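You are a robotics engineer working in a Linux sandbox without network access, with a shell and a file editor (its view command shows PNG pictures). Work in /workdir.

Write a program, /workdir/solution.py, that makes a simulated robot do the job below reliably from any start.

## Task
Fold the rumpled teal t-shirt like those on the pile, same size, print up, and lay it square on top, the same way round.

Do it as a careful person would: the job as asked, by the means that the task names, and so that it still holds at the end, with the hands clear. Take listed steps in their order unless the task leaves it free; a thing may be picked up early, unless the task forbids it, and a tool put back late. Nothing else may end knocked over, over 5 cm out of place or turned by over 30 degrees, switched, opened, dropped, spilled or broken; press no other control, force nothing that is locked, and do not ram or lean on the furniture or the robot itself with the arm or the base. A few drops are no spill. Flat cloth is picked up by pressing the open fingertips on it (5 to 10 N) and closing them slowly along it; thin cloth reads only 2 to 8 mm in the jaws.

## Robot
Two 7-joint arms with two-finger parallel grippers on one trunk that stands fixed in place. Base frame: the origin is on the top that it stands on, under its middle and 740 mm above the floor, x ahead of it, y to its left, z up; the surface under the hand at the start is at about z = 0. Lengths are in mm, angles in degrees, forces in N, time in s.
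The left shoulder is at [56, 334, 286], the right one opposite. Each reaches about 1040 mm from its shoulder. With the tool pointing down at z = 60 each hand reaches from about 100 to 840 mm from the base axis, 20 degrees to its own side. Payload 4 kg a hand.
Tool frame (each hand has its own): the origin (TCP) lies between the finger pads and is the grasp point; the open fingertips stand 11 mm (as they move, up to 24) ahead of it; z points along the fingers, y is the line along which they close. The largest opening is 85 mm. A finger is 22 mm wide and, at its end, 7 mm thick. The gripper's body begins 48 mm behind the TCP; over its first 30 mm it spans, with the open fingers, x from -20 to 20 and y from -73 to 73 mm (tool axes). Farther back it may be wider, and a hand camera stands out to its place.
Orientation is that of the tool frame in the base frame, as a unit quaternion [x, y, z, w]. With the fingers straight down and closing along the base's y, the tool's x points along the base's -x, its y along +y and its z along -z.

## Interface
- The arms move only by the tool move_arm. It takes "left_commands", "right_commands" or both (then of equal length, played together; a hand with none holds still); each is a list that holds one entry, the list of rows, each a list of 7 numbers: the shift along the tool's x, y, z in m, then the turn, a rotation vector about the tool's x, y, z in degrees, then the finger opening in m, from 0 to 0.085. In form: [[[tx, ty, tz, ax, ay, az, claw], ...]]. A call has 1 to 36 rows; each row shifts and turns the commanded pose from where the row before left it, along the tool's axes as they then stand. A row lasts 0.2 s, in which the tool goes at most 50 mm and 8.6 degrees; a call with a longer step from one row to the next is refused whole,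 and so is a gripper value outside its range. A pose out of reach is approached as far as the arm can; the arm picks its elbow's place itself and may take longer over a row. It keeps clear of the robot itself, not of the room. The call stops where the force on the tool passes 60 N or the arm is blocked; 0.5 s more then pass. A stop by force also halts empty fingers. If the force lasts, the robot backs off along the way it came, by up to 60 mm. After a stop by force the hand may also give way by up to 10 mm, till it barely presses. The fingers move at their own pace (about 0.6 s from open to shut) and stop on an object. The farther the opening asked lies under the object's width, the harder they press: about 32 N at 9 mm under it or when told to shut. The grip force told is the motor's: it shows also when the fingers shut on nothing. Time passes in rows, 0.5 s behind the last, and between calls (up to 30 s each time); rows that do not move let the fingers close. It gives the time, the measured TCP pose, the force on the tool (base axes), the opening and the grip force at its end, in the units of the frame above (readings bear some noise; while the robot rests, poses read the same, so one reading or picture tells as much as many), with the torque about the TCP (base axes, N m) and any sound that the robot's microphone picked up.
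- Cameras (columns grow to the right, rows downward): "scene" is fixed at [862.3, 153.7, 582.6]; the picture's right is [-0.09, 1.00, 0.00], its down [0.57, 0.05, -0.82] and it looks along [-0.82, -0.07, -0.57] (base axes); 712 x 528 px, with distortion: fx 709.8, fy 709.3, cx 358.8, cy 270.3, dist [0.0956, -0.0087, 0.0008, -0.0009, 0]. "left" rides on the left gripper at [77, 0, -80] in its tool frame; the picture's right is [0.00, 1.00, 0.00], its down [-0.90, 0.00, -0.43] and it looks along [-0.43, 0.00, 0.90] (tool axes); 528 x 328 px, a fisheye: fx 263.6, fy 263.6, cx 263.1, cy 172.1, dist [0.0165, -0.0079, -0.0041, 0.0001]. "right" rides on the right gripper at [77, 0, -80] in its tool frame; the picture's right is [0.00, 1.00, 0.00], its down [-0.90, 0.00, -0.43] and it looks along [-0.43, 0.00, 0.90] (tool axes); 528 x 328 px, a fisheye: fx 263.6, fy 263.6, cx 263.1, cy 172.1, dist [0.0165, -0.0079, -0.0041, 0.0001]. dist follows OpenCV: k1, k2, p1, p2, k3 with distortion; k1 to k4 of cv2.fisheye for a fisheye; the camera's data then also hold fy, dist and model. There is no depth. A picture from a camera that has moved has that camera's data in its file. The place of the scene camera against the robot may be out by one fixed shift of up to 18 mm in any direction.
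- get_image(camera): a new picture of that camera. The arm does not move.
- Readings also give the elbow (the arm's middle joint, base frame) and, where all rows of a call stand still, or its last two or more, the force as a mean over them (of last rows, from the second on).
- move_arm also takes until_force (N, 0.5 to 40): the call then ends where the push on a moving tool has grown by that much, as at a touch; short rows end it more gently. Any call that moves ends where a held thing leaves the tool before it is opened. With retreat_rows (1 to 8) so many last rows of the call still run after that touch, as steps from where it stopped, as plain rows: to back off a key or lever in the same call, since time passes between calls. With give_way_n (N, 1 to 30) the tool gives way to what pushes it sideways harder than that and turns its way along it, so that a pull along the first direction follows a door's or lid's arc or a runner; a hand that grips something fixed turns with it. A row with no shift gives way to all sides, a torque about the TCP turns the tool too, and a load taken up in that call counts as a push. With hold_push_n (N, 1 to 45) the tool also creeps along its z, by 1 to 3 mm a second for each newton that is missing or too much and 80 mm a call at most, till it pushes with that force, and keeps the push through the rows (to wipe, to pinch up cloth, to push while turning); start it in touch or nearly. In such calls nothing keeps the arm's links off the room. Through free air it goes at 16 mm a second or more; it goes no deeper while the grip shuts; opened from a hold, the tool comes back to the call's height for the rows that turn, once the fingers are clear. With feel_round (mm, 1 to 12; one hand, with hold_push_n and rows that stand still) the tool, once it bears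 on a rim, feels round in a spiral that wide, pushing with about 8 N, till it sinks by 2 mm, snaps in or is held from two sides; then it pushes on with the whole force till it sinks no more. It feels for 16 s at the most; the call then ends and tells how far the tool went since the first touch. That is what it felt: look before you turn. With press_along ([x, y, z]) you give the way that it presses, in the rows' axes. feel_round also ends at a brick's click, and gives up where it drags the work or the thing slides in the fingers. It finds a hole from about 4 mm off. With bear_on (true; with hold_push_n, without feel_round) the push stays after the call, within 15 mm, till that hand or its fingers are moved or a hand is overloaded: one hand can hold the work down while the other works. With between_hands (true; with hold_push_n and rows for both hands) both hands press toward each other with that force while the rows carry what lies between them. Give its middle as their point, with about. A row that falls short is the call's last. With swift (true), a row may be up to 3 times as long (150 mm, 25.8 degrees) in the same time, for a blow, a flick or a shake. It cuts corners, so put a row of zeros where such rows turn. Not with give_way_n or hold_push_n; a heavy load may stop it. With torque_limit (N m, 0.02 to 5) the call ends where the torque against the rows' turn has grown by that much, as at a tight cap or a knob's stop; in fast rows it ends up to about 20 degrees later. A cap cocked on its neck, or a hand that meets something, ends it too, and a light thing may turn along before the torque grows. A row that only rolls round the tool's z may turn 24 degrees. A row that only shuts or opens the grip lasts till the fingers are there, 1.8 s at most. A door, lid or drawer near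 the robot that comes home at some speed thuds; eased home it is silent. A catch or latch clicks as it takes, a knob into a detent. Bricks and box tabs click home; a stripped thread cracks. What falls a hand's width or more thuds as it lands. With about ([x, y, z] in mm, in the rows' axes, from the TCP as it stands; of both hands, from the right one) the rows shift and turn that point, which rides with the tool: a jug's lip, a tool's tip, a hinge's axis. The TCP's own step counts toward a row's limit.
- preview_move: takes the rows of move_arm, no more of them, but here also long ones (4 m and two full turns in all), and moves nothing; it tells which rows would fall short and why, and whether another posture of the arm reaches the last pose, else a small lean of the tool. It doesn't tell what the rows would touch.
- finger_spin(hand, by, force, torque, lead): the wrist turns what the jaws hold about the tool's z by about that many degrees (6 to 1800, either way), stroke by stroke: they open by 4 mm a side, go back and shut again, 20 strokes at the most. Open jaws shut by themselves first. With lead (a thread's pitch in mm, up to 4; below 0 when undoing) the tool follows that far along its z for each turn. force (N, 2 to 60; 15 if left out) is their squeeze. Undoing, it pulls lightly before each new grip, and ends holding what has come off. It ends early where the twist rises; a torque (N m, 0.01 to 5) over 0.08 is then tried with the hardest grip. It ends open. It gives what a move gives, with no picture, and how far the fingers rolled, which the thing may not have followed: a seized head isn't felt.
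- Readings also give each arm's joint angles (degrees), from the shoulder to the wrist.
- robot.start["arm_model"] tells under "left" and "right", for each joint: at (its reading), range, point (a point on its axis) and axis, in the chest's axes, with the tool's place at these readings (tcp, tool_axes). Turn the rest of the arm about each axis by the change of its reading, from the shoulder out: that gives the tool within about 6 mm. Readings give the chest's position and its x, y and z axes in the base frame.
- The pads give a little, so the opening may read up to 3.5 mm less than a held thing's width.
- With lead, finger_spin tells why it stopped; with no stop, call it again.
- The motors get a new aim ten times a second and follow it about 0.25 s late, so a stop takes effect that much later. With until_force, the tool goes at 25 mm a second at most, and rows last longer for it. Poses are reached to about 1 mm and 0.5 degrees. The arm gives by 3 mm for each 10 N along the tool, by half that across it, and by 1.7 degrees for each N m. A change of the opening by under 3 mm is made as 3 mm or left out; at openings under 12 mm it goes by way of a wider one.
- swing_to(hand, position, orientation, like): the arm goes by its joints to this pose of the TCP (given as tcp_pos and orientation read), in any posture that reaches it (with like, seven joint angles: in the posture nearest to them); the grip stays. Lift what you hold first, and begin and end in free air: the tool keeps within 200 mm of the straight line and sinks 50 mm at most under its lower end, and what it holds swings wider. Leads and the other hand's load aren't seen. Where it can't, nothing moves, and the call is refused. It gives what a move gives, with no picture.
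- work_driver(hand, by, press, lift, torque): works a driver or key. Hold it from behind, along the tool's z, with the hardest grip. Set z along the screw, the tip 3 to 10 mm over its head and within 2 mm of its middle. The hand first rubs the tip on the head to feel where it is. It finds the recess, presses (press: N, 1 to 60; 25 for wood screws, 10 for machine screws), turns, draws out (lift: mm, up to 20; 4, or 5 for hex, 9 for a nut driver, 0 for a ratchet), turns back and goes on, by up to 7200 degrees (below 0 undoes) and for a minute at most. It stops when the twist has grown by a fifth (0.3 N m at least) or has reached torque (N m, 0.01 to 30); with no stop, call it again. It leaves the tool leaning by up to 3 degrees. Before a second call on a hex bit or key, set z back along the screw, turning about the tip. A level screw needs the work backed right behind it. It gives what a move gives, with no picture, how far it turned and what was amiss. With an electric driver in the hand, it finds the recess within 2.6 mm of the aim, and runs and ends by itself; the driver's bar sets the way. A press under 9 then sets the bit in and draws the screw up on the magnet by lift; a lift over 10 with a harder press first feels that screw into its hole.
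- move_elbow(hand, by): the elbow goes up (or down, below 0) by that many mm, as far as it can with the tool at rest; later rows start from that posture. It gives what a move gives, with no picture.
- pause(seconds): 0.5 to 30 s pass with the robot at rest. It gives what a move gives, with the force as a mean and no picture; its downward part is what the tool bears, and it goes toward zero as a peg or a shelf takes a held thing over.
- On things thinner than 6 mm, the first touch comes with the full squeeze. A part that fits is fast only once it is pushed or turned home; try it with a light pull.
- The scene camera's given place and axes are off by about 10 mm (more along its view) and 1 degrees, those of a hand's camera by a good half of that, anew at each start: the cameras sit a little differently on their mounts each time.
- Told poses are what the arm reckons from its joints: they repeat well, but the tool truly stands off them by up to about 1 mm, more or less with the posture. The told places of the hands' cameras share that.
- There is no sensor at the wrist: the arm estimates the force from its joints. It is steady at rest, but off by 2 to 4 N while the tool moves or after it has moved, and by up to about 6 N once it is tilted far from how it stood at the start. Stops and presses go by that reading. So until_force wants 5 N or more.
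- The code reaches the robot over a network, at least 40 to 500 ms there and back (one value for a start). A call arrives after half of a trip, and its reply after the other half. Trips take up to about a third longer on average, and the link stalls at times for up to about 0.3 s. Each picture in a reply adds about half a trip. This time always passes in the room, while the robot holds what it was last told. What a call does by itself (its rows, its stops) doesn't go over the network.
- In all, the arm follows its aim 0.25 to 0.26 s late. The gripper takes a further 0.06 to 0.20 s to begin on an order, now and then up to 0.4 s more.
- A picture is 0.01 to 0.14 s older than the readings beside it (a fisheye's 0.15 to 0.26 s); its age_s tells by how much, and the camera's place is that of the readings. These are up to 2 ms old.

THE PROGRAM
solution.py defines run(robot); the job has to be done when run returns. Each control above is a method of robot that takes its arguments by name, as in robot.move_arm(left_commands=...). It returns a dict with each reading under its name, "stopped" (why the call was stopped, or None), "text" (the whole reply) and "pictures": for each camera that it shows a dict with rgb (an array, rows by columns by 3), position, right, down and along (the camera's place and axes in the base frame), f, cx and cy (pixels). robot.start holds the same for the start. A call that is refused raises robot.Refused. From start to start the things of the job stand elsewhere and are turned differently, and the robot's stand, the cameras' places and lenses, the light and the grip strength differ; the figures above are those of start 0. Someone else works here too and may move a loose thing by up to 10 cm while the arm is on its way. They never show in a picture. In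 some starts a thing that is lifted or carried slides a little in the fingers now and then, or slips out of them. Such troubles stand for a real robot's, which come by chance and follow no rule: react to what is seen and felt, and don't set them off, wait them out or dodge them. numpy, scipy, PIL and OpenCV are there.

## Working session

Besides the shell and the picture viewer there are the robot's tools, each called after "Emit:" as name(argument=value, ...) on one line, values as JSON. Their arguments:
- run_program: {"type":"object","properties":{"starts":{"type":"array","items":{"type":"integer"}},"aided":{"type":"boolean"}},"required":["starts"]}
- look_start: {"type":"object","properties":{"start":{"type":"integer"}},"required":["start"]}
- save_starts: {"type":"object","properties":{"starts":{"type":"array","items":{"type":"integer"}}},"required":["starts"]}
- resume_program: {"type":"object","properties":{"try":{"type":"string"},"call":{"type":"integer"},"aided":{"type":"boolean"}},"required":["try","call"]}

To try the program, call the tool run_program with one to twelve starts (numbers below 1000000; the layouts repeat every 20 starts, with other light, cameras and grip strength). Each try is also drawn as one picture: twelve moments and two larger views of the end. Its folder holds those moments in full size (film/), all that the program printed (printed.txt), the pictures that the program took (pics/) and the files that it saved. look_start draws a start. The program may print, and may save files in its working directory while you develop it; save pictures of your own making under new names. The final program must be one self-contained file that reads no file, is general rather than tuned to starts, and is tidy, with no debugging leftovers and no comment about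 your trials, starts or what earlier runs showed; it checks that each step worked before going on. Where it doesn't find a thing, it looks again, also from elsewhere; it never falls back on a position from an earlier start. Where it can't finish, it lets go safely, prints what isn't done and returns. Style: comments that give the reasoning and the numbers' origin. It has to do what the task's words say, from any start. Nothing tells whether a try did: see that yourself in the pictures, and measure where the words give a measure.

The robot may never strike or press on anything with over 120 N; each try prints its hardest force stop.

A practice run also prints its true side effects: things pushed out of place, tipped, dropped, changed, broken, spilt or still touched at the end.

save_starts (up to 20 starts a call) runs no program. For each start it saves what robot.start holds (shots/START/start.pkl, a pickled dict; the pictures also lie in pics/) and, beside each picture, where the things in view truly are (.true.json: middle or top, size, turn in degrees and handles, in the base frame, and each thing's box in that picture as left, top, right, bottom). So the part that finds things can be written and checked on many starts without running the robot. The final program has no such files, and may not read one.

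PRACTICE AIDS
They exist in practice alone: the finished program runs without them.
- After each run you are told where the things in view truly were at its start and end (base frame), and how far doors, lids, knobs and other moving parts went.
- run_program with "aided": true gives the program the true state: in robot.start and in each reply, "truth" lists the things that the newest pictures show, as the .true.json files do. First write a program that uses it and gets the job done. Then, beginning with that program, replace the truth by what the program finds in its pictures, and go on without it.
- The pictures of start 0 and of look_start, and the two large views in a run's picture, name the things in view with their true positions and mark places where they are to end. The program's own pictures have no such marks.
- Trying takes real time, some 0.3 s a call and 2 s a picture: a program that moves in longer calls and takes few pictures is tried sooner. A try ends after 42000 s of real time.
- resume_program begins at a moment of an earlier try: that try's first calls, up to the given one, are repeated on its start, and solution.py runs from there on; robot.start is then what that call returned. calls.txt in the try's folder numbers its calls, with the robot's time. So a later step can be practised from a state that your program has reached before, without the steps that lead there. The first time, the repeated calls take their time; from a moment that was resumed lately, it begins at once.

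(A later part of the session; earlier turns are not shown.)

```bash
cd /workdir && ls -la src dev tmp | head -100 && wc -l src/*.py && cat src/a_head.py src/b_body.py
```

```text
dev:
total 76
drwxr-xr-x  2 agent agent 4096 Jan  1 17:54 .
drwxr-xr-x 10 agent agent 4096 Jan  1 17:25 ..
-rw-r--r--  1 agent agent  661 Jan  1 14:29 e1.py
-rw-r--r--  1 agent agent  747 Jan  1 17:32 e10.py
-rw-r--r--  1 agent agent 1157 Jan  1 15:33 e2.py
-rw-r--r--  1 agent agent  792 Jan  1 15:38 e3.py
-rw-r--r--  1 agent agent 1067 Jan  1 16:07 e4.py
-rw-r--r--  1 agent agent  556 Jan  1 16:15 e5.py
-rw-r--r--  1 agent agent 1210 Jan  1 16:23 e6.py
-rw-r--r--  1 agent agent 4516 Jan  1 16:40 e7.py
-rw-r--r--  1 agent agent 1004 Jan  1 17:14 e8.py
-rw-r--r--  1 agent agent 1952 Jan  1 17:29 e9.py
-rw-r--r--  1 agent agent 1911 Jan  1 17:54 hook.py
-rw-r--r--  1 agent agent 4641 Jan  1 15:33 lib0.py
-rw-r--r--  1 agent agent 3352 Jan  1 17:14 lib1.py
-rw-r--r--  1 agent agent 1629 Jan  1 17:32 lib2.py
-rw-r--r--  1 agent agent  545 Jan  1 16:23 util.py

src:
total 92
drwxr-xr-x  2 agent agent 4096 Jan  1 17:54 .
drwxr-xr-x 10 agent agent 4096 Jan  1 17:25 ..
-rw-r--r--  1 agent agent 2293 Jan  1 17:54 a_head.py
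-rw-r--r--  1 agent agent 9908 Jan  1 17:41 b_body.py
-rw-r--r--  1 agent agent 7859 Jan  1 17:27 c_views.py
-rw-r--r--  1 agent agent 5737 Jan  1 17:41 d_plan.py
-rw-r--r--  1 agent agent 1962 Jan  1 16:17 dev.py
-rw-r--r--  1 agent agent 6684 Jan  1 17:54 e_shirt.py
-rw-r--r--  1 agent agent 6514 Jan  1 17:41 e_sight.py
-rw-r--r--  1 agent agent 4589 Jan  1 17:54 f_hands.py
-rw-r--r--  1 agent agent 6857 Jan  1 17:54 g_ways.py
-rw-r--r--  1 agent agent 2626 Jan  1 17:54 h_sites.py
-rw-r--r--  1 agent agent 9069 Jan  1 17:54 j_job.py

tmp:
total 210128
drwxr-xr-x  2 agent agent      4096 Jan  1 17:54 .
drwxr-xr-x 10 agent agent      4096 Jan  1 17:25 ..
-rw-r--r--  1 agent agent    100646 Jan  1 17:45 a.png
-rw-r--r--  1 agent agent   1744113 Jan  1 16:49 b.png
-rw-r--r--  1 agent agent      1045 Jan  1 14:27 geo.py
-rw-r--r--  1 agent agent      1020 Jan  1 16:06 kin.py
-rw-r--r--  1 agent agent       129 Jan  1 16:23 last.sh
-rw-r--r--  1 agent agent       837 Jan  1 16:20 load.py
-rw-r--r--  1 agent agent        55 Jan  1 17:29 mk.sh
-rw-r--r--  1 agent agent       833 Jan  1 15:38 mont.py
-rw-r--r--  1 agent agent      3560 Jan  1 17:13 mounts.pkl
-rw-r--r--  1 agent agent   3052740 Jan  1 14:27 sc0.png
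-rw-r--r--  1 agent agent   3113972 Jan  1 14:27 sc1.png
-rw-r--r--  1 agent agent       458 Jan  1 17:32 show.py
-rw-r--r--  1 agent agent     62136 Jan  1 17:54 sol_all.py
-rw-r--r--  1 agent agent       644 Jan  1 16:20 t1.py
-rw-r--r--  1 agent agent      1271 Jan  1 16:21 t2.py
-rw-r--r--  1 agent agent      1963 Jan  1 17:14 t3.py
-rw-r--r--  1 agent agent      1230 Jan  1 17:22 t4.py
-rw-r--r--  1 agent agent       562 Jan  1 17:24 t5.py
-rw-r--r--  1 agent agent       884 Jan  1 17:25 t6.py
-rw-r--r--  1 agent agent       891 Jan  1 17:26 t7.py
-rw-r--r--  1 agent agent      1299 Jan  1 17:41 t8.py
-rw-r--r--  1 agent agent      2461 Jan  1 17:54 t9.py
-rw-r--r--  1 agent agent 203580303 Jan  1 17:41 tables.pkl
-rw-r--r--  1 agent agent   3420840 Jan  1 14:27 top.png
   88 src/a_head.py
  183 src/b_body.py
  163 src/c_views.py
  105 src/d_plan.py
   38 src/dev.py
  115 src/e_shirt.py
  120 src/e_sight.py
   79 src/f_hands.py
  118 src/g_ways.py
   40 src/h_sites.py
  175 src/j_job.py
 1224 total
"""Fold a rumpled t-shirt like those on the pile and lay it on top of them."""
import itertools
from dataclasses import dataclass, replace

import cv2
import numpy as np
from scipy import ndimage, optimize, spatial
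from scipy.spatial.transform import Rotation

HANDS = ("left", "right")
SIDE = {"left": 1, "right": -1}
OTHER = {"left": "right", "right": "left"}
UP = np.array([0.0, 0.0, 1.0])


class Trouble(Exception):
    """A step did not come off."""


class Missed(Trouble):
    """A step did not begin: the cloth lies much as it did."""


def norm(v):
    return np.sqrt((np.asarray(v) ** 2).sum(-1))


def dot(a, b):
    return (a * b).sum(-1)


def unit(v):
    return v / np.maximum(norm(v), 1e-9)[..., None]


def toward(degrees):
    return np.stack([np.cos(np.radians(degrees)), np.sin(np.radians(degrees))], -1)


def bearing(v):
    return np.degrees(np.arctan2(v[..., 1], v[..., 0]))


def wrap(degrees, period=360.0):
    return (degrees + period / 2) % period - period / 2


def left_of(v):
    return np.stack([-v[..., 1], v[..., 0]], -1)


def at(xy, z):
    xy = np.asarray(xy, float)[..., :2]
    return np.concatenate([xy, np.broadcast_to(z, xy.shape[:-1])[..., None]], -1)


def excess(v):
    return np.maximum(v, 0.0)


@dataclass
class Place:
    """A frame on the table: 'along' runs toward the heading, 'across' to the left of that."""
    origin: np.ndarray
    heading: float

    def world(self, points):
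        points, way = np.asarray(points, float), toward(self.heading)
        return self.origin + points[..., :1] * way + points[..., 1:2] * left_of(way)

    def local(self, xy):
        offset, way = np.asarray(xy, float)[..., :2] - self.origin, toward(self.heading)
        return np.stack([dot(offset, way), dot(offset, left_of(way))], -1)


@dataclass
class Box(Place):
    """A folded shirt or a pile of them, about its middle, heading from the fold to the collar."""
    length: float
    width: float
    top: float

    def corners(self, margin=0.0):
        return self.world(np.array([(1, 1), (-1, 1), (-1, -1), (1, -1)]) * (self.length / 2 + margin, self.width / 2 + margin))

    def distance(self, xy):
        over = np.abs(self.local(xy)) - (self.length / 2, self.width / 2)
        return norm(excess(over)) + np.minimum(over.max(-1), 0)


# ---------------------------------------------------------------- the robot's body

# From the arm model: where the arms stand, then shoulder height, upper arm, forearm, and wrist to TCP.
FOOT = {"left": np.array([60.0, 330.0]), "right": np.array([60.0, -330.0])}
SHOULDER_Z, UPPER_ARM, FOREARM, HAND = 286.0, 421.0, 314.0, 310.0
# Shut fingertips stand this far ahead of the TCP; they are 22 mm wide.
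FINGERTIP, FINGER_HALF_WIDTH = 24.3, 11.0
# Balls (x, y, z in tool axes, radius) round fingers, knuckles, body, plug, camera, wrist module and wrist.
HULL = np.array([(0, 22, -8, 20), (0, -22, -8, 20), (0, 35, -60, 26), (0, -35, -60, 26), (0, 0, -110, 46),
                 (-42, 0, -122, 20), (77, 0, -85, 26), (50, 0, -165, 46), (0, 0, -175, 50), (0, 0, -240, 52), (0, 0, -310, 62)], float)
# Three more balls lie along the forearm, up to the elbow, and two along the upper arm.
RADII = np.concatenate([HULL[:, 3], [60, 62, 70, 65, 62]])
# The arms' columns and the mast between them: (place, radius, height).
POSTS = [(FOOT["left"], 52.0, 340.0), (FOOT["right"], 52.0, 340.0), (np.zeros(2), 52.0, 130.0), (np.zeros(2), 32.0, 2000.0)]


def tool_axes(heading, lean):
    """The tool's axes, as columns. heading: the side on which its camera rides; lean: the level
    direction in which the fingers point, as long as their angle from the plumb line. Takes arrays."""
    angle = np.radians(norm(lean))
    z = at(np.radians(lean) * np.sinc(angle / np.pi)[..., None], -np.cos(angle))
    level = at(toward(heading), 0.0)
    x = level - (dot(level, z) / (1 - z[..., 2]))[..., None] * (z - UP)
    return np.stack([x, np.cross(z, x), z], -1)


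@dataclass
class Pose:
    p: np.ndarray
    heading: float
    lean: np.ndarray
    gap: float

    def axes(self):
        return tool_axes(self.heading, self.lean)

    def posture(self, hand):
        return Posture(hand, self.p, self.heading, self.axes())

    def blend(self, other, s):
        return Pose(self.p + (other.p - self.p) * s, self.heading + (other.heading - self.heading) * s,
                    self.lean + (other.lean - self.lean) * s, self.gap + (other.gap - self.gap) * s)

    def moved(self, shift, gap=None):
        return replace(self, p=self.p + shift, gap=self.gap if gap is None else gap)


def tcp_for(tip, axes):
    """The TCP at which the shut fingertips are over the point tip, with their lower corner at its height."""
    return tip - FINGERTIP * axes[..., 2] + UP * FINGER_HALF_WIDTH * np.abs(axes[..., 2, :1])


class Posture:
    """How an arm stands, elbow up, with its tool in the given pose. Takes arrays."""

    def __init__(self, hand, p, heading, axes):
        self.hand = hand
        shoulder, fingers = at(FOOT[hand], SHOULDER_Z), axes[..., 2]
        wrist = p - HAND * fingers
        span = wrist - shoulder
        self.stretch, self.radius, azimuth = norm(span), norm(span[..., :2]), bearing(span)
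        crook = np.arccos(np.clip((self.stretch ** 2 - UPPER_ARM ** 2 - FOREARM ** 2) / (2 * UPPER_ARM * FOREARM), -1, 1))
        tilt = np.arctan2(self.radius, span[..., 2]) - np.arctan2(FOREARM * np.sin(crook), UPPER_ARM + FOREARM * np.cos(crook))
        outward, sideways = toward(azimuth), at(toward(azimuth + 90), 0.0)
        elbow = shoulder + UPPER_ARM * at(outward * np.sin(tilt)[..., None], np.cos(tilt))
        forearm = unit(wrist - elbow)
        hinge = unit(np.cross(forearm, fingers))
        self.bend = np.degrees(np.arccos(np.clip(dot(forearm, fingers), -1, 1)))
        self.twist = np.degrees(np.arctan2(dot(fingers, sideways), dot(fingers, np.cross(sideways, forearm))))
        roll = np.degrees(np.arctan2(dot(axes[..., 0], hinge), dot(axes[..., 0], np.cross(fingers, hinge))))
        # The heading counts whole turns, so that a way on which the last joint would wind up shows as such.
        self.roll = heading - azimuth + wrap(roll - heading + azimuth)
        self.plane = azimuth, np.degrees(tilt), np.degrees(crook)
        links = [wrist + (elbow - wrist) * s for s in (1 / 3, 2 / 3, 1)] + [shoulder + (elbow - shoulder) * s for s in (2 / 3, 1 / 3)]
        self.balls = np.concatenate([p[..., None, :] + HULL[:, :3] @ np.swapaxes(axes, -1, -2), np.stack(links, -2)], -2)

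    def joints(self):
        (azimuth, tilt, crook), side = self.plane, SIDE[self.hand]
        return [float(q) for q in (-side * azimuth, tilt, 0, crook, side * self.twist, self.bend, -side * wrap(self.roll))]

    def faults(self, pile):
        """By how many mm or degrees the pose breaks each of its limits. The elbow's range allows a stretch of
        244 to 735 mm, the wrist bends 117 degrees and rolls 175; a straight wrist, or one over the shoulder,
        makes other joints whirl. The margins allow for the elbow's wandering off the top."""
        balls, hull = self.balls, len(HULL)
        overlaps = [RADII[2:] + 8 - balls[..., 2:, 2]]
        if pile is not None:
            overlaps.append(RADII[2:] + 8 - np.hypot(excess(pile.distance(balls[..., 2:, :])), excess(balls[..., 2:, 2] - pile.top)))
        for place, radius, height in POSTS:
            part = slice(hull) if place is FOOT[self.hand] else slice(None)
            gap = np.hypot(norm(balls[..., part, :2] - place), excess(balls[..., part, 2] - height + radius))
            overlaps.append(RADII[part] + radius + 12 - gap)
        limits = [262 - self.stretch, self.stretch - 718, 150 - self.radius, 18 - self.bend, 2 * (self.bend - 108),
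                  np.abs(self.roll) - 152, np.abs(self.twist) - 70, norm(excess(np.concatenate(overlaps, -1)))]
        return excess(np.stack(limits, -1))

    def clash(self, other):
        """By how many mm the two arms come too near each other."""
        apart = np.sqrt(excess(dot(self.balls, self.balls)[..., :, None] + dot(other.balls, other.balls)[..., None, :]
                               - 2 * self.balls @ np.swapaxes(other.balls, -1, -2)))
        return np.sqrt((excess(RADII[:, None] + RADII + 12 - apart) ** 2).sum((-1, -2)))


class Arms:
    """Sends poses to the arms and keeps track of what each was last told."""

    def __init__(self, robot):
        self.robot, self.now, self.aim = robot, robot.start, {}
        for h in HANDS:
            self.sync(h, min(85.0, self.width(h)))

    def width(self, h):
        return self.now[h + "_gripper_width"]

    def sync(self, h, gap):
        axes = Rotation.from_quat(self.now[h + "_orientation"]).as_matrix()
        lean = unit(axes[:2, 2]) * np.degrees(np.arccos(np.clip(-axes[2, 2], -1, 1)))
        upright = Rotation.from_rotvec([-lean[1], lean[0], 0], degrees=True).as_matrix() @ axes
        near = self.aim[h].heading if h in self.aim else 0.0
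        self.aim[h] = Pose(np.array(self.now[h + "_tcp_pos"], float), near + wrap(bearing(upright[:, 0]) - near), lean, gap)

    def chains(self, ways, pace=47.0, turn=8.0):
        """The ways (hand: poses) cut into steps that fit a row, both hands in time."""
        chains = {h: [self.aim[h]] for h in ways}
        for keys in zip(*ways.values()):
            legs = [(chains[h], chains[h][-1], key) for h, key in zip(ways, keys)]
            count = int(np.ceil(max(max(norm(b.p - a.p) / pace, (abs(b.heading - a.heading) + norm(b.lean - a.lean)) / turn, 0.5)
                                    for _, a, b in legs)))
            for chain, a, b in legs:
                chain += [a.blend(b, (i + 1) / count) for i in range(count)]
        return chains

    @staticmethod
    def rows(chains, first=0):
        def row(a, b):
            back = a.axes().T
            spin = Rotation.from_matrix(back @ b.axes()).as_rotvec(degrees=True)
            return [float(v) for v in (*(back @ (b.p - a.p) / 1000), *spin, np.clip(b.gap, 0, 85) / 1000)]
        return {h + "_commands": [[row(a, b) for a, b in zip(chain[first:first + 36], chain[first + 1:])]]
                for h, chain in chains.items()}

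    def can_play(self, ways):
        reply = self.robot.preview_move(**self.rows(self.chains(ways, pace=1000.0, turn=60.0)))
        return "every row is in reach" in reply["text"]

    def play(self, ways, pace=47.0, pressing=False):
        """Go through the poses. False if the move was cut short."""
        chains = self.chains(ways, pace)
        count = len(next(iter(chains.values()))) - 1
        for first in range(0, count, 36):
            self.now = self.robot.move_arm(**self.rows(chains, first))
            short = bool(self.now["stopped"]) or "out of reach" in self.now["text"]
            for h, chain in chains.items():
                self.aim[h] = chain[min(first + 36, count)]
                # A hand that presses stands off its aim, and the next rows count from the aim.
                if short or not pressing:
                    self.sync(h, self.aim[h].gap)
            if short:
                return False
        return True

    def swing(self, poses):
        """Go to these poses by the joints, one hand after the other, and with the elbows up."""
        waiting, refusals = list(poses), 0
        while waiting:
            h = waiting.pop(0)
            pose = poses[h]
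            try:
                self.now = self.robot.swing_to(hand=h, position=pose.p.tolist(), like=pose.posture(h).joints(),
                                               orientation=Rotation.from_matrix(pose.axes()).as_quat().tolist())
            except self.robot.Refused as refusal:
                # The other hand may be in the way: let it go first.
                refusals += 1
                if refusals > 1 or not waiting:
                    raise Trouble(f"the {h} arm can't get there: {refusal}")
                waiting.append(h)
                continue
            self.aim[h] = replace(pose, gap=self.aim[h].gap)
            self.sync(h, self.aim[h].gap)
            if self.now["stopped"] or norm(self.aim[h].p - pose.p) > 15:
                raise Trouble(f"the {h} arm was stopped on its way")
```

```bash
cd /workdir && cat src/c_views.py src/d_plan.py
```

```text
# ---------------------------------------------------------------- pictures

class Grid:
    """A map of the table top: columns run along x, rows along y."""

    def __init__(self, low, high, step):
        self.low, self.step = np.array(low, float), step
        xs, ys = (np.arange(a, b, step) for a, b in zip(low, high))
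        self.xy = np.stack(np.meshgrid(xs, ys), -1)
        self.shape = self.xy.shape[:2]

    @classmethod
    def round(cls, middle, reach, step):
        return cls(middle - reach, middle + reach, step)

    def place(self, cells):
        return self.low + np.asarray(cells, float) * self.step

    def cell(self, xy):
        return (np.asarray(xy, float) - self.low) / self.step

    def read(self, image, xy):
        c = self.cell(xy)
        return ndimage.map_coordinates(image, [c[..., 1].ravel(), c[..., 0].ravel()], order=1,
                                       mode="nearest").reshape(c.shape[:-1])

    def paint(self, polygon):
        mask = np.zeros(self.shape, np.uint8)
        cv2.fillPoly(mask, [np.round(self.cell(polygon) * 16).astype(np.int32)], 1, shift=4)
        return mask > 0

    def depth(self, mask):
        """Distance to the mask's border in mm, below zero outside it."""
        inner, outer = (cv2.distanceTransform(m.astype(np.uint8), cv2.DIST_L2, cv2.DIST_MASK_PRECISE)
                        for m in (mask, ~mask))
        return np.where(mask, inner - 0.5, 0.5 - outer) * self.step


class View:
    """A picture from a hand's fisheye. mount: that camera's true shift (mm) and turn
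    (degrees) against its told place, in its own axes."""

    def __init__(self, hand, picture, mount):
        self.hand, self.picture, self.mount = hand, picture, mount
        # Exposure differs from picture to picture, so the table's hue is taken from each.
        rgb = picture["rgb"].astype(np.float32)
        hues = greenness(rgb)[(greenness(rgb) < -0.08) & (rgb[..., 0] > 80) & (rgb[..., 2] < 0.55 * rgb[..., 0])]
        self.wood_hue = np.median(hues) if len(hues) else -0.2

    def is_wood(self, rgb):
        return (greenness(rgb) < 0.6 * self.wood_hue) & (rgb[..., 0] > 60) & (rgb[..., 2] < 0.55 * rgb[..., 0])

    def frame(self, mount=None):
        mount = self.mount if mount is None else mount
        axes = np.column_stack([self.picture[k] for k in ("right", "down", "along")])
        return self.picture["position"] + axes @ mount[:3], axes @ Rotation.from_rotvec(mount[3:], degrees=True).as_matrix()

    def pixels(self, points):
        origin, axes = self.frame()
        pic, local = self.picture, (points - origin) @ axes
        radius = np.hypot(local[..., 0], local[..., 1]) + 1e-9
        angle = np.arctan2(radius, local[..., 2])
        scale = angle * np.polyval([*pic["dist"][::-1], 1], angle ** 2) / radius
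        u, v = pic["cx"] + pic["f"] * scale * local[..., 0], pic["cy"] + pic["fy"] * scale * local[..., 1]
        height, width = pic["rgb"].shape[:2]
        # Past 1.05 rad the lens's rim darkens the picture.
        return u, v, (angle < 1.05) & (u > 1) & (u < width - 2) & (v > 1) & (v < height - 2)

    def flatten(self, grid, z=0.0):
        """The picture as it lies on the level z, and which cells it shows."""
        u, v, shown = self.pixels(np.dstack([grid.xy, np.full(grid.shape, z)]))
        rgb = cv2.remap(self.picture["rgb"].astype(np.float32), u.astype(np.float32), v.astype(np.float32), cv2.INTER_LINEAR)
        return rgb, shown

    def rays(self, points):
        """Directions to base-frame points, in the camera's axes."""
        origin, axes = self.frame()
        return (points - origin) @ axes

    def land(self, rays, z=0.0, mount=None):
        origin, axes = self.frame(mount)
        way = rays @ axes.T
        return origin[:2] + way[..., :2] * ((z - origin[2]) / way[..., 2:])


def greenness(rgb):
    """About +0.2 on the teal cloth, -0.25 on the wood and 0 on all that is grey, in any light."""
    return (rgb[..., 1] - rgb[..., 0]) / (rgb.sum(-1) + 30)


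def is_cloth(rgb):
    return (greenness(rgb) > 0.05) & (rgb[..., 2] > 1.05 * rgb[..., 0]) & (rgb[..., 1] > 25)


def disc(radius):
    return cv2.getStructuringElement(cv2.MORPH_ELLIPSE, (2 * radius + 1, 2 * radius + 1))


def grow(mask, cells):
    """The mask grown by so many cells, or shrunk if that is below zero."""
    change = cv2.dilate if cells > 0 else cv2.erode
    return change(mask.astype(np.uint8), disc(abs(int(cells)))) > 0


def patches(mask):
    """The mask's connected parts, largest first."""
    count, labels, stats, _ = cv2.connectedComponentsWithStats(mask.astype(np.uint8), connectivity=4)
    return [labels == k for k in sorted(range(1, count), key=lambda k: -stats[k, cv2.CC_STAT_AREA])[:12]]


def grain_matches(views, grid):
    """Pairs of spots of wood grain that two views share: (view, view, place, place, weight)."""
    half, slack = 14, 10
    grains, clear = [], []
    for view in views:
        rgb, shown = view.flatten(grid)
        light = np.log(rgb[..., 1] + 10)
        grains.append(cv2.GaussianBlur(light, (0, 0), 1.0) - cv2.GaussianBlur(light, (0, 0), 5))
        near = np.linalg.norm(grid.xy - view.frame()[0][:2], axis=-1) < view.frame()[0][2]
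        whole = grow(grow(view.is_wood(rgb), 1), -1) & shown & near
        clear.append(cv2.erode(whole.astype(np.uint8), np.ones((2 * half + 13,) * 2), borderValue=0) > 0)
    edge = half + slack
    for a, b in itertools.combinations(range(len(views)), 2):
        spots = np.argwhere((clear[a] & clear[b])[edge:-edge:20, edge:-edge:20]) * 20 + edge
        for r, c in spots[::1 + len(spots) // 60]:
            score = cv2.matchTemplate(grains[b][r - edge:r + edge + 1, c - edge:c + edge + 1],
                                      grains[a][r - half:r + half + 1, c - half:c + half + 1], cv2.TM_CCOEFF_NORMED)
            _, best, _, (i, j) = cv2.minMaxLoc(score)
            if best < 0.7 or not (0 < i < 2 * slack and 0 < j < 2 * slack):
                continue
            # Along the grain the peak is flat, so its curvature weighs each direction.
            s = score[j - 1:j + 2, i - 1:i + 2].astype(float)
            cross = (s[2, 2] + s[0, 0] - s[0, 2] - s[2, 0]) / 4
            curve = -np.array([[s[1, 0] - 2 * s[1, 1] + s[1, 2], cross], [cross, s[0, 1] - 2 * s[1, 1] + s[2, 1]]])
            if np.linalg.eigvalsh(curve)[0] > 0.004:
                shift = np.linalg.solve(curve, [(s[1, 2] - s[1, 0]) / 2, (s[2, 1] - s[0, 1]) / 2]) + (i - slack, j - slack)
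                yield a, b, grid.place((c, r)), grid.place(np.add((c, r), shift)), np.linalg.cholesky(curve / 0.1).T


def calibrate(views, mounts, grid):
    """Find how the hand cameras truly sit, so that all views agree on the wood's grain."""
    found = list(grain_matches(views, grid))
    if len(found) < 30:
        return None
    first, second, here, there, weight = (np.array(part) for part in zip(*found))
    sights = [(k, which, pick, views[k].rays(np.column_stack([spots[pick], np.zeros(pick.sum())])))
              for which, (index, spots) in enumerate(((first, here), (second, there)))
              for k in range(len(views)) for pick in [index == k] if pick.any()]
    # The mounts are said to be off by some 6 mm and 0.6 degrees.
    spread = np.tile([4, 4, 4, 0.4, 0.4, 0.4], 2)

    def misfit(x):
        landed = np.zeros((2, len(found), 2))
        for k, which, pick, rays in sights:
            landed[which, pick] = views[k].land(rays, mount=x.reshape(2, 6)[HANDS.index(views[k].hand)])
        return np.concatenate([np.einsum("nij,nj->ni", weight, landed[0] - landed[1]).ravel(), x / spread])

    best = optimize.least_squares(misfit, np.concatenate([mounts[h] for h in HANDS]), loss="soft_l1", x_scale=spread)
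    for h, mount in zip(HANDS, best.x.reshape(2, 6)):
        mounts[h][:] = mount
    return float(np.median(np.abs(best.fun)))


# ---------------------------------------------------------------- planning a move

@dataclass
class Grip:
    """What one pair of fingertips is to do with the cloth."""
    way: np.ndarray      # their path, from the pinch to the release
    out: np.ndarray      # at each point of it, the bearing in which the held edge faces
    slack: float = 10.0  # by how many degrees the jaws may sit askew on that edge
    rest: int = 0        # the point at which hanging cloth is given time to stop swinging, if any


# The hands come from this far above the pinch and leave to as far above the release.
HOVER = 130.0
# A tool's lean and twist are chosen at this many points: over the pinch, at it, on the way, at the release, over it.
KNOTS = 7
# An idle hand waits high up on its own side.
PARKED = {h: Pose(at(FOOT[h] + 340 * toward(80 * SIDE[h]), 350.0), 80.0 * SIDE[h], np.zeros(2), 85.0) for h in HANDS}


class Plan:
    """How the hands lean and twist along their ways so that they keep all limits and are otherwise as
    upright and as square to the cloth as may be. turns: quarter turns from each edge's bearing to the camera."""

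    def __init__(self, grips, turns, pile):
        self.grips, self.turns, self.pile = grips, turns, pile
        count = len(next(iter(grips.values())).way)
        places = np.concatenate([[0], np.linspace(1, KNOTS - 2, count), [KNOTS - 1]])
        self.spread = excess(1 - np.abs(places[:, None] - np.arange(KNOTS)))
        size = len(grips) * KNOTS * 3
        probes = np.vstack([np.zeros(size), 0.05 * np.eye(size)])

        def slopes(x):
            r = self.misfits(x + probes)[0]
            return (r[1:] - r[0]).T / 0.05

        fit = optimize.least_squares(lambda x: self.misfits(x[None])[0][0], np.zeros(size), slopes,
                                     x_scale=10.0, ftol=0.004, max_nfev=45)
        self.x, self.cost = fit.x, fit.cost
        self.fault = float(self.misfits(fit.x[None])[1].max())
        self.poses = {h: [Pose(*pose, 0.0) for pose in zip(p[0], heading[0], lean[0])]
                      for h, _, _, p, heading, lean, _ in self.tools(fit.x[None])}

    def tools(self, x):
        for h, knots in zip(self.grips, np.moveaxis(x.reshape(len(x), -1, KNOTS, 3), 1, 0)):
            grip, values = self.grips[h], self.spread @ knots
            tips = np.vstack([grip.way[0] + UP * HOVER, grip.way, grip.way[-1] + UP * HOVER])
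            heading = np.pad(grip.out, 1, "edge") + 90 * self.turns[h] + values[..., 0]
            axes = tool_axes(heading, values[..., 1:])
            yield h, grip, knots, tcp_for(tips, axes), heading, values[..., 1:], axes

    def misfits(self, x):
        wishes, faults, postures = [], [], []
        for h, grip, knots, p, heading, lean, axes in self.tools(x):
            postures.append(Posture(h, p, heading, axes))
            faults.append(postures[-1].faults(self.pile).reshape(len(x), -1))
            # Both fingertips must reach the cloth at the pinch; a lean about the line between them does no harm up to 30 degrees.
            cant, nod = (np.degrees(axes[:, 1, 2, k]) for k in (1, 0))
            faults.append(excess(np.stack([3 * (np.abs(cant) - 4), 2 * (np.abs(nod) - 30), np.abs(knots[:, 1, 0]) - 2.5 * grip.slack,
                                           norm(knots[:, -2, 1:]) - 55], -1)))
            wishes += [knots[..., 0] / [60, grip.slack, 45, 45, 45, 2 * grip.slack, 60], cant[:, None] / 3,
                       (knots[..., 1:] / np.array([50, 20, 50, 50, 50, 22, 50])[:, None]).reshape(len(x), -1),
                       np.diff(knots, axis=1).reshape(len(x), -1) / 30]
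        if len(postures) == 1:
            postures.append(PARKED[OTHER[h]].posture(OTHER[h]))
        faults.append(postures[0].clash(postures[1]))
        faults = np.concatenate(faults, -1)
        return np.concatenate([faults / 2, *wishes], -1), faults


def awkwardness(hand, xy):
    """A quick guess at how hard it is for a hand to work at table height there, in mm."""
    own, mast, other = (norm(xy - place) for place in (FOOT[hand], np.zeros(2), FOOT[OTHER[hand]]))
    behind = excess(60 - xy[..., 0]) * (SIDE[hand] * xy[..., 1] < 150)
    return excess(290 - own) + excess(own - 700) + 2 * excess(150 - mast) + 2 * excess(170 - other) + 2 * behind


def pair_awkwardness(a, b):
    """The same for the left hand at a and the right hand at b: the arms should not cross."""
    crossed = excess(wrap(np.abs(wrap(bearing(a - b) - 90))) - 100) * 5
    return awkwardness("left", a) + awkwardness("right", b) + crossed


def plan_move(choices, pile):
    """The best plan for any of the choices, each a grip for one hand or both. None if there is no sound one."""
    plans = []
    for grips in choices:
        ways = {h: grip.way[:, :2] for h, grip in grips.items()}
        low = np.all([grip.way[:, 2] < 150 for grip in grips.values()], 0)
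        guess = pair_awkwardness(ways["left"], ways["right"]) if len(grips) == 2 else awkwardness(*next(iter(ways.items())))
        if guess[low].max() > 400:
            continue
        options = []
        for h, grip in grips.items():
            roll = grip.out - bearing(ways[h] - FOOT[h])
            options.append([k for k in range(-9, 10, 2) if abs(roll[0] + 90 * k) < 160 + 2.5 * grip.slack
                            and np.abs(roll + 90 * k).max() < 230])
        plans += [Plan(grips, dict(zip(grips, turns)), pile) for turns in itertools.product(*options)]
    # A fault of a few mm or degrees is within the margins of the limits.
    return min((plan for plan in plans if plan.fault < 4), key=lambda plan: plan.cost, default=None)


def either_hand(grips):
    return [dict(zip(hands, grips)) for hands in itertools.permutations(HANDS, len(grips))]
```

```bash
cd /workdir && cat src/e_shirt.py src/e_sight.py
```

```text
# ---------------------------------------------------------------- the shirt's outline

# Half the outline of the shirt lying flat, in mm along it from the hem and across from its middle:
# hem corner, armpit, the cuff's two corners, shoulder, the collar's side, back of the neck.
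HALF_OUTLINE = np.array([(0, 0), (0, 155), (246, 157), (238, 197), (311, 250), (380, 135), (422, 53), (413, 0)], float)
OUTLINE = np.vstack([HALF_OUTLINE[:-1] * (1, -1), HALF_OUTLINE[:0:-1]])
HEM_CORNER, SLEEVE_TIP, LENGTH = HALF_OUTLINE[1], HALF_OUTLINE[4], 422.0
# The inner finger is set down this far inside an edge: enough for a firm hold, little enough to lie flat again.
INSET = 24.0
SIDE_INSETS = np.array([(-4, -INSET), (15, -INSET)])


def trace(polygon, step):
    """Evenly spaced points round a counter-clockwise polygon, and the outward direction at each."""
    loop = np.vstack([polygon, polygon[:1]])
    run = np.concatenate([[0], np.cumsum(norm(np.diff(loop, axis=0)))])

    def sample(shift):
        return np.stack([np.interp(np.arange(0, run[-1], step) + shift, run, c, period=run[-1]) for c in loop.T], -1)
    return sample(0), -left_of(unit(sample(10) - sample(-10)))


class Cloth:
    """The shirt as it is seen lying on the table."""

    def __init__(self, sight, mask):
        self.sight, self.grid, self.mask = sight, sight.grid, mask
        self.points, self.ink = self.grid.xy[mask], self.grid.xy[mask & sight.ink]
        self.middle, self.area = self.points.mean(0), len(self.points) * self.grid.step ** 2
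        border = max(cv2.findContours(mask.astype(np.uint8), cv2.RETR_EXTERNAL, cv2.CHAIN_APPROX_NONE)[0], key=len)
        border = self.grid.place(border[:, 0])
        border = ndimage.gaussian_filter1d(border[::-1], 1.5, axis=0, mode="wrap")
        self.edge, self.normal = trace(border, 3.0)
        # The border runs through the outermost cells' middles.
        self.edge += self.normal * self.grid.step / 2
        self.tree = spatial.cKDTree(np.column_stack([self.edge, 22 * self.normal]))

    def ends(self):
        """The two points of the outline that lie farthest apart."""
        apart = norm(self.edge[:, None] - self.edge)
        return self.edge[list(np.unravel_index(np.argmax(apart), apart.shape))]

    def outermost(self, way, near=None, within=60.0):
        """The outline's point that lies farthest in that direction, of those near a place."""
        edge = self.edge if near is None else self.edge[norm(self.edge - near) < max(within, norm(self.edge - near).min() + 10)]
        return edge[np.argmax(edge @ way)]

    def within(self, spot):
        """The nearest place where a finger is wholly on the cloth."""
        inner = self.grid.xy[grow(self.mask, -round(FINGER_HALF_WIDTH / self.grid.step))]
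        return inner[np.argmin(norm(inner - spot))] if len(inner) else spot

    def bite(self, corner):
        """Where to pinch that corner, and the bearing in which it points."""
        inward = unit(self.points[norm(self.points - corner) < 45].mean(0) - corner)
        return self.within(corner + inward * INSET), float(bearing(-inward))

    def fit(self, outline):
        """Where a shape lies of which at least a part shows in the outline. Best first."""
        points, normals = trace(outline, 10.0)
        centre, grid, guesses = points.mean(0), Grid.round(self.middle, 300, 10.0), []
        for heading in range(0, 360, 4):
            # Each pair of points that face the same way votes for a place.
            turn = Place(np.zeros(2), heading)
            i, j = np.nonzero(turn.world(normals) @ self.normal[::2].T > 0.97)
            votes = np.histogram2d(*grid.cell(self.edge[::2][j] - turn.world(points - centre)[i]).T, np.arange(61) - 0.5)[0]
            votes = ndimage.gaussian_filter(votes, 1.0)
            for cell in np.argwhere((votes == ndimage.maximum_filter(votes, 7)) & (votes > 0.7 * votes.max())):
                guesses.append((votes[tuple(cell)], Place(grid.place(cell) - turn.world(centre), heading)))
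        chosen = []
        for _, guess in sorted(guesses, key=lambda guess: -guess[0]):
            if len(chosen) < 24 and not any(abs(wrap(guess.heading - c.heading)) < 9 and norm(guess.world(centre) - c.world(centre)) < 30
                                            for c in chosen):
                chosen.append(guess)
        return sorted((Fit(self, outline, guess) for guess in chosen), key=lambda fit: -fit.score)


class Fit:
    """A shape laid over the cloth's outline, starting from a guess, and how well each stretch of it agrees."""

    def __init__(self, cloth, outline, place):
        self.cloth = cloth
        self.points, normals = trace(outline, 6.0)
        for reach in (25, 20, 16, 13, 12, 12):
            here, facing = place.world(self.points), Place(np.zeros(2), place.heading).world(normals)
            apart, nearest = cloth.tree.query(np.column_stack([here, 22 * facing]))
            self.agrees = np.exp(-(apart / reach) ** 2)
            pivot = here.mean(0)
            slopes = np.column_stack([facing, dot(left_of(here - pivot), facing) / 200])
            weighted = slopes.T * self.agrees
            step = np.linalg.solve(weighted @ slopes + 0.5 * np.eye(3), weighted @ dot(cloth.edge[nearest] - here, facing))
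            turn = np.degrees(step[2] / 200)
            place = Place(Place(pivot + step[:2], turn).world(place.origin - pivot), place.heading + turn)
        self.place = place
        inside = cloth.grid.paint(place.world(outline))
        cell = cloth.grid.step ** 2
        self.stray = (cloth.mask & ~grow(inside, round(10 / cloth.grid.step))).sum() * cell
        self.missing = (~cloth.mask & grow(inside, -round(10 / cloth.grid.step))).sum() * cell
        # The length of outline that agrees; cloth outside the shape counts against it.
        self.score = 6.0 * self.agrees.sum() - self.stray / 40

    def agreement(self, spot, within):
        return float(self.agrees[norm(self.points - spot) < within].mean())

    def corner(self, spot, facing, within=60.0):
        """The cloth's outermost point near that spot of the shape and in that direction, both in the shape's frame."""
        return self.place.local(self.cloth.outermost(Place(np.zeros(2), self.place.heading).world(facing), self.place.world(spot), within))

    def side_picks(self, side):
        """Where to pinch the sleeve's tip and the hem's corner on that side."""
        flip = np.array([1, side])
        corners = np.array([self.corner(SLEEVE_TIP * flip, (0.15, side), 90.0), self.corner(HEM_CORNER * flip, (-1, side))])
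        return np.array([self.cloth.within(pick) for pick in self.place.world(corners + SIDE_INSETS * flip)])


# ---------------------------------------------------------------- what lies on the table

class Sight:
    """What several views agree on at the level z. A thing that stands higher covers different
    ground in each of them, so a cell is bare if any view shows wood there. hidden: a box to see past."""

    def __init__(self, views, grid, z, hidden=None):
        self.views, self.grid = views, grid
        self.wood, self.seen, teal = (np.zeros(grid.shape, bool) for _ in range(3))
        self.inks = []
        near = round(6 / grid.step)
        for view in views:
            rgb, shown = view.flatten(grid, z)
            if hidden is not None:
                block = np.vstack([at(hidden.corners(14), level) for level in (0.0, hidden.top + 4)])
                shadow = view.land(view.rays(block), z)
                shown &= ~grid.paint(shadow[spatial.ConvexHull(shadow).vertices])
            green, cloth = greenness(rgb), grow(grow(is_cloth(rgb) & shown, -1), 1)
            # The blurred border is cut half way between the two colours.
            bare = shown & (green < -0.03) & grow(grow(view.is_wood(rgb), -1), near + 1)
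            whole = ndimage.binary_fill_holes(grow(grow(cloth, 2 * near), -2 * near)) & ~bare
            ink = np.zeros(grid.shape, bool)
            if cloth.any():
                ink = grow(whole, -near) & (green < 0.5 * np.median(green[cloth])) & (rgb[..., 0] > 1.3 * np.median(rgb[cloth, 0]))
            self.wood |= bare
            self.seen |= bare | grow(whole, 1)
            teal |= whole
            self.inks.append(ink)
        self.cloth = ndimage.binary_fill_holes(grow(teal, 1) & ~self.wood)
        self.ink = np.any(self.inks, 0) & self.cloth

    def pieces(self, least):
        """The pieces of cloth that cover at least so many square mm, largest first."""
        return [piece for piece in patches(grow(grow(self.cloth, -1), 1)) if piece.sum() * self.grid.step ** 2 > least]


def box_round(points, top=0.0):
    middle, (a, b), angle = cv2.minAreaRect(points.astype(np.float32))
    return Box(np.array(middle), angle + 90 * (b > a), max(a, b), min(a, b), top)


def print_level(views, middle):
    """The height at which the views agree on the print round that place, and how well they do (0 to 1)."""
    grid = Grid.round(middle, 170, 2.5)

    def agreement(z):
        inks = [ndimage.gaussian_filter(ink.astype(float), 1.0).ravel() for ink in Sight(views, grid, z).inks if ink.sum() > 150]
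        if len(inks) < 2:
            return 0.0
        inks = unit(np.array(inks))
        return float((inks @ inks.T)[np.triu_indices(len(inks), 1)].mean())

    rough = max(np.arange(0.0, 150, 10), key=agreement)
    return max((agreement(z), z) for z in rough + np.arange(-8, 9, 2))[::-1]


def folded_shirt(views, middle, top):
    """The folded shirt whose top lies at that height near that place; None if what is there isn't one."""
    # Its rounded edges reach out farthest some 10 mm below the top.
    sight = Sight(views, Grid.round(middle, 280, 1.5), top - 10)
    for piece in sorted(sight.pieces(15000), key=lambda piece: norm(sight.grid.xy[piece].mean(0) - middle))[:1]:
        points, ink = sight.grid.xy[piece], sight.grid.xy[piece & sight.ink]
        box = box_round(points, top)
        if len(ink) < 200 or len(points) * sight.grid.step ** 2 < 0.82 * box.length * box.width:
            return None
        # The print begins below the collar and runs on to the fold, so it lies off the middle, away from the collar.
        offset = box.local(ink.mean(0))
        if abs(offset[1]) > abs(offset[0]):
            box = replace(box, heading=box.heading + 90, length=box.width, width=box.length)
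        return replace(box, heading=wrap(box.heading + 180 * (box.local(ink.mean(0))[0] > 0)))
    return None


class Table:
    """The table's top, and how much free room there is round each spot of it."""

    def __init__(self, views):
        self.grid = Grid((-900, -1200), (1200, 1200), 4.0)
        sight = Sight(views, self.grid, 0.0)
        wood = patches(grow(grow(sight.wood, -2), 2))
        if not wood:
            raise Trouble("no table in sight")
        # The views show the top's rim too, which makes it look some 8 mm larger on every side.
        self.from_edge = -box_round(self.grid.xy[grow(wood[0], -1)]).distance(self.grid.xy) - 8
        self.pieces = [self.grid.xy[piece] for piece in sight.pieces(4000) if (self.from_edge[piece] > 0).mean() > 0.5]
        free = grow(grow(sight.wood | grow(sight.cloth, 3), 2), -2) | (self.from_edge < 12)
        self.from_fixtures = self.grid.depth(free)
        for place, radius, _ in POSTS:
            self.from_fixtures = np.minimum(self.from_fixtures, norm(self.grid.xy - place) - radius)
        self.from_things = self.from_fixtures

    def mark(self, pile):
        # The lower shirts stick out from under the top one by a finger's width.
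        self.from_things = np.minimum(self.from_fixtures, pile.distance(self.grid.xy) - 12)

    def room(self, xy, overhang=0.0):
        """How far xy is from the nearest thing in the way, or from the table's edge moved out by overhang."""
        cells = np.clip(np.rint(self.grid.cell(xy)).astype(int), 0, np.array(self.grid.shape[::-1]) - 1)
        rows, columns = cells[..., 1], cells[..., 0]
        return np.minimum(self.from_things[rows, columns], self.from_edge[rows, columns] + overhang)


def viewpoints(target, pile, height, turn=0.0, apart=170.0):
    """Poses in which both cameras look down at the target, one from each side, with the fingers out of its way."""
    offsets = np.stack(np.meshgrid(*[np.arange(-600, 601, 30.0)] * 2), -1).reshape(-1, 2)
    poses, first = {}, None
    for h in sorted(HANDS, key=lambda h: norm(target - FOOT[h])):
        heading = np.full(len(offsets), bearing(target - FOOT[h]) + SIDE[h] * turn)
        # The middle of the view that the fingers leave free is 15 degrees off the tool's axis, toward them.
        lean = toward(heading) * (15 + np.degrees(np.arctan2(-dot(offsets, toward(heading)), height)))[:, None]
        axes = tool_axes(heading, lean)
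        p = at(target + offsets, height) - axes @ np.array([77.0, 0.0, -80.0])
        posture = Posture(h, p, heading, axes)
        fault = posture.faults(pile).sum(-1) + (0 if first is None else posture.clash(first))
        k = np.argmin(norm(offsets - (0, SIDE[h] * apart)) + 30 * fault)
        poses[h] = Pose(p[k], heading[k], lean[k], 85.0)
        first = poses[h].posture(h)
    return poses
```

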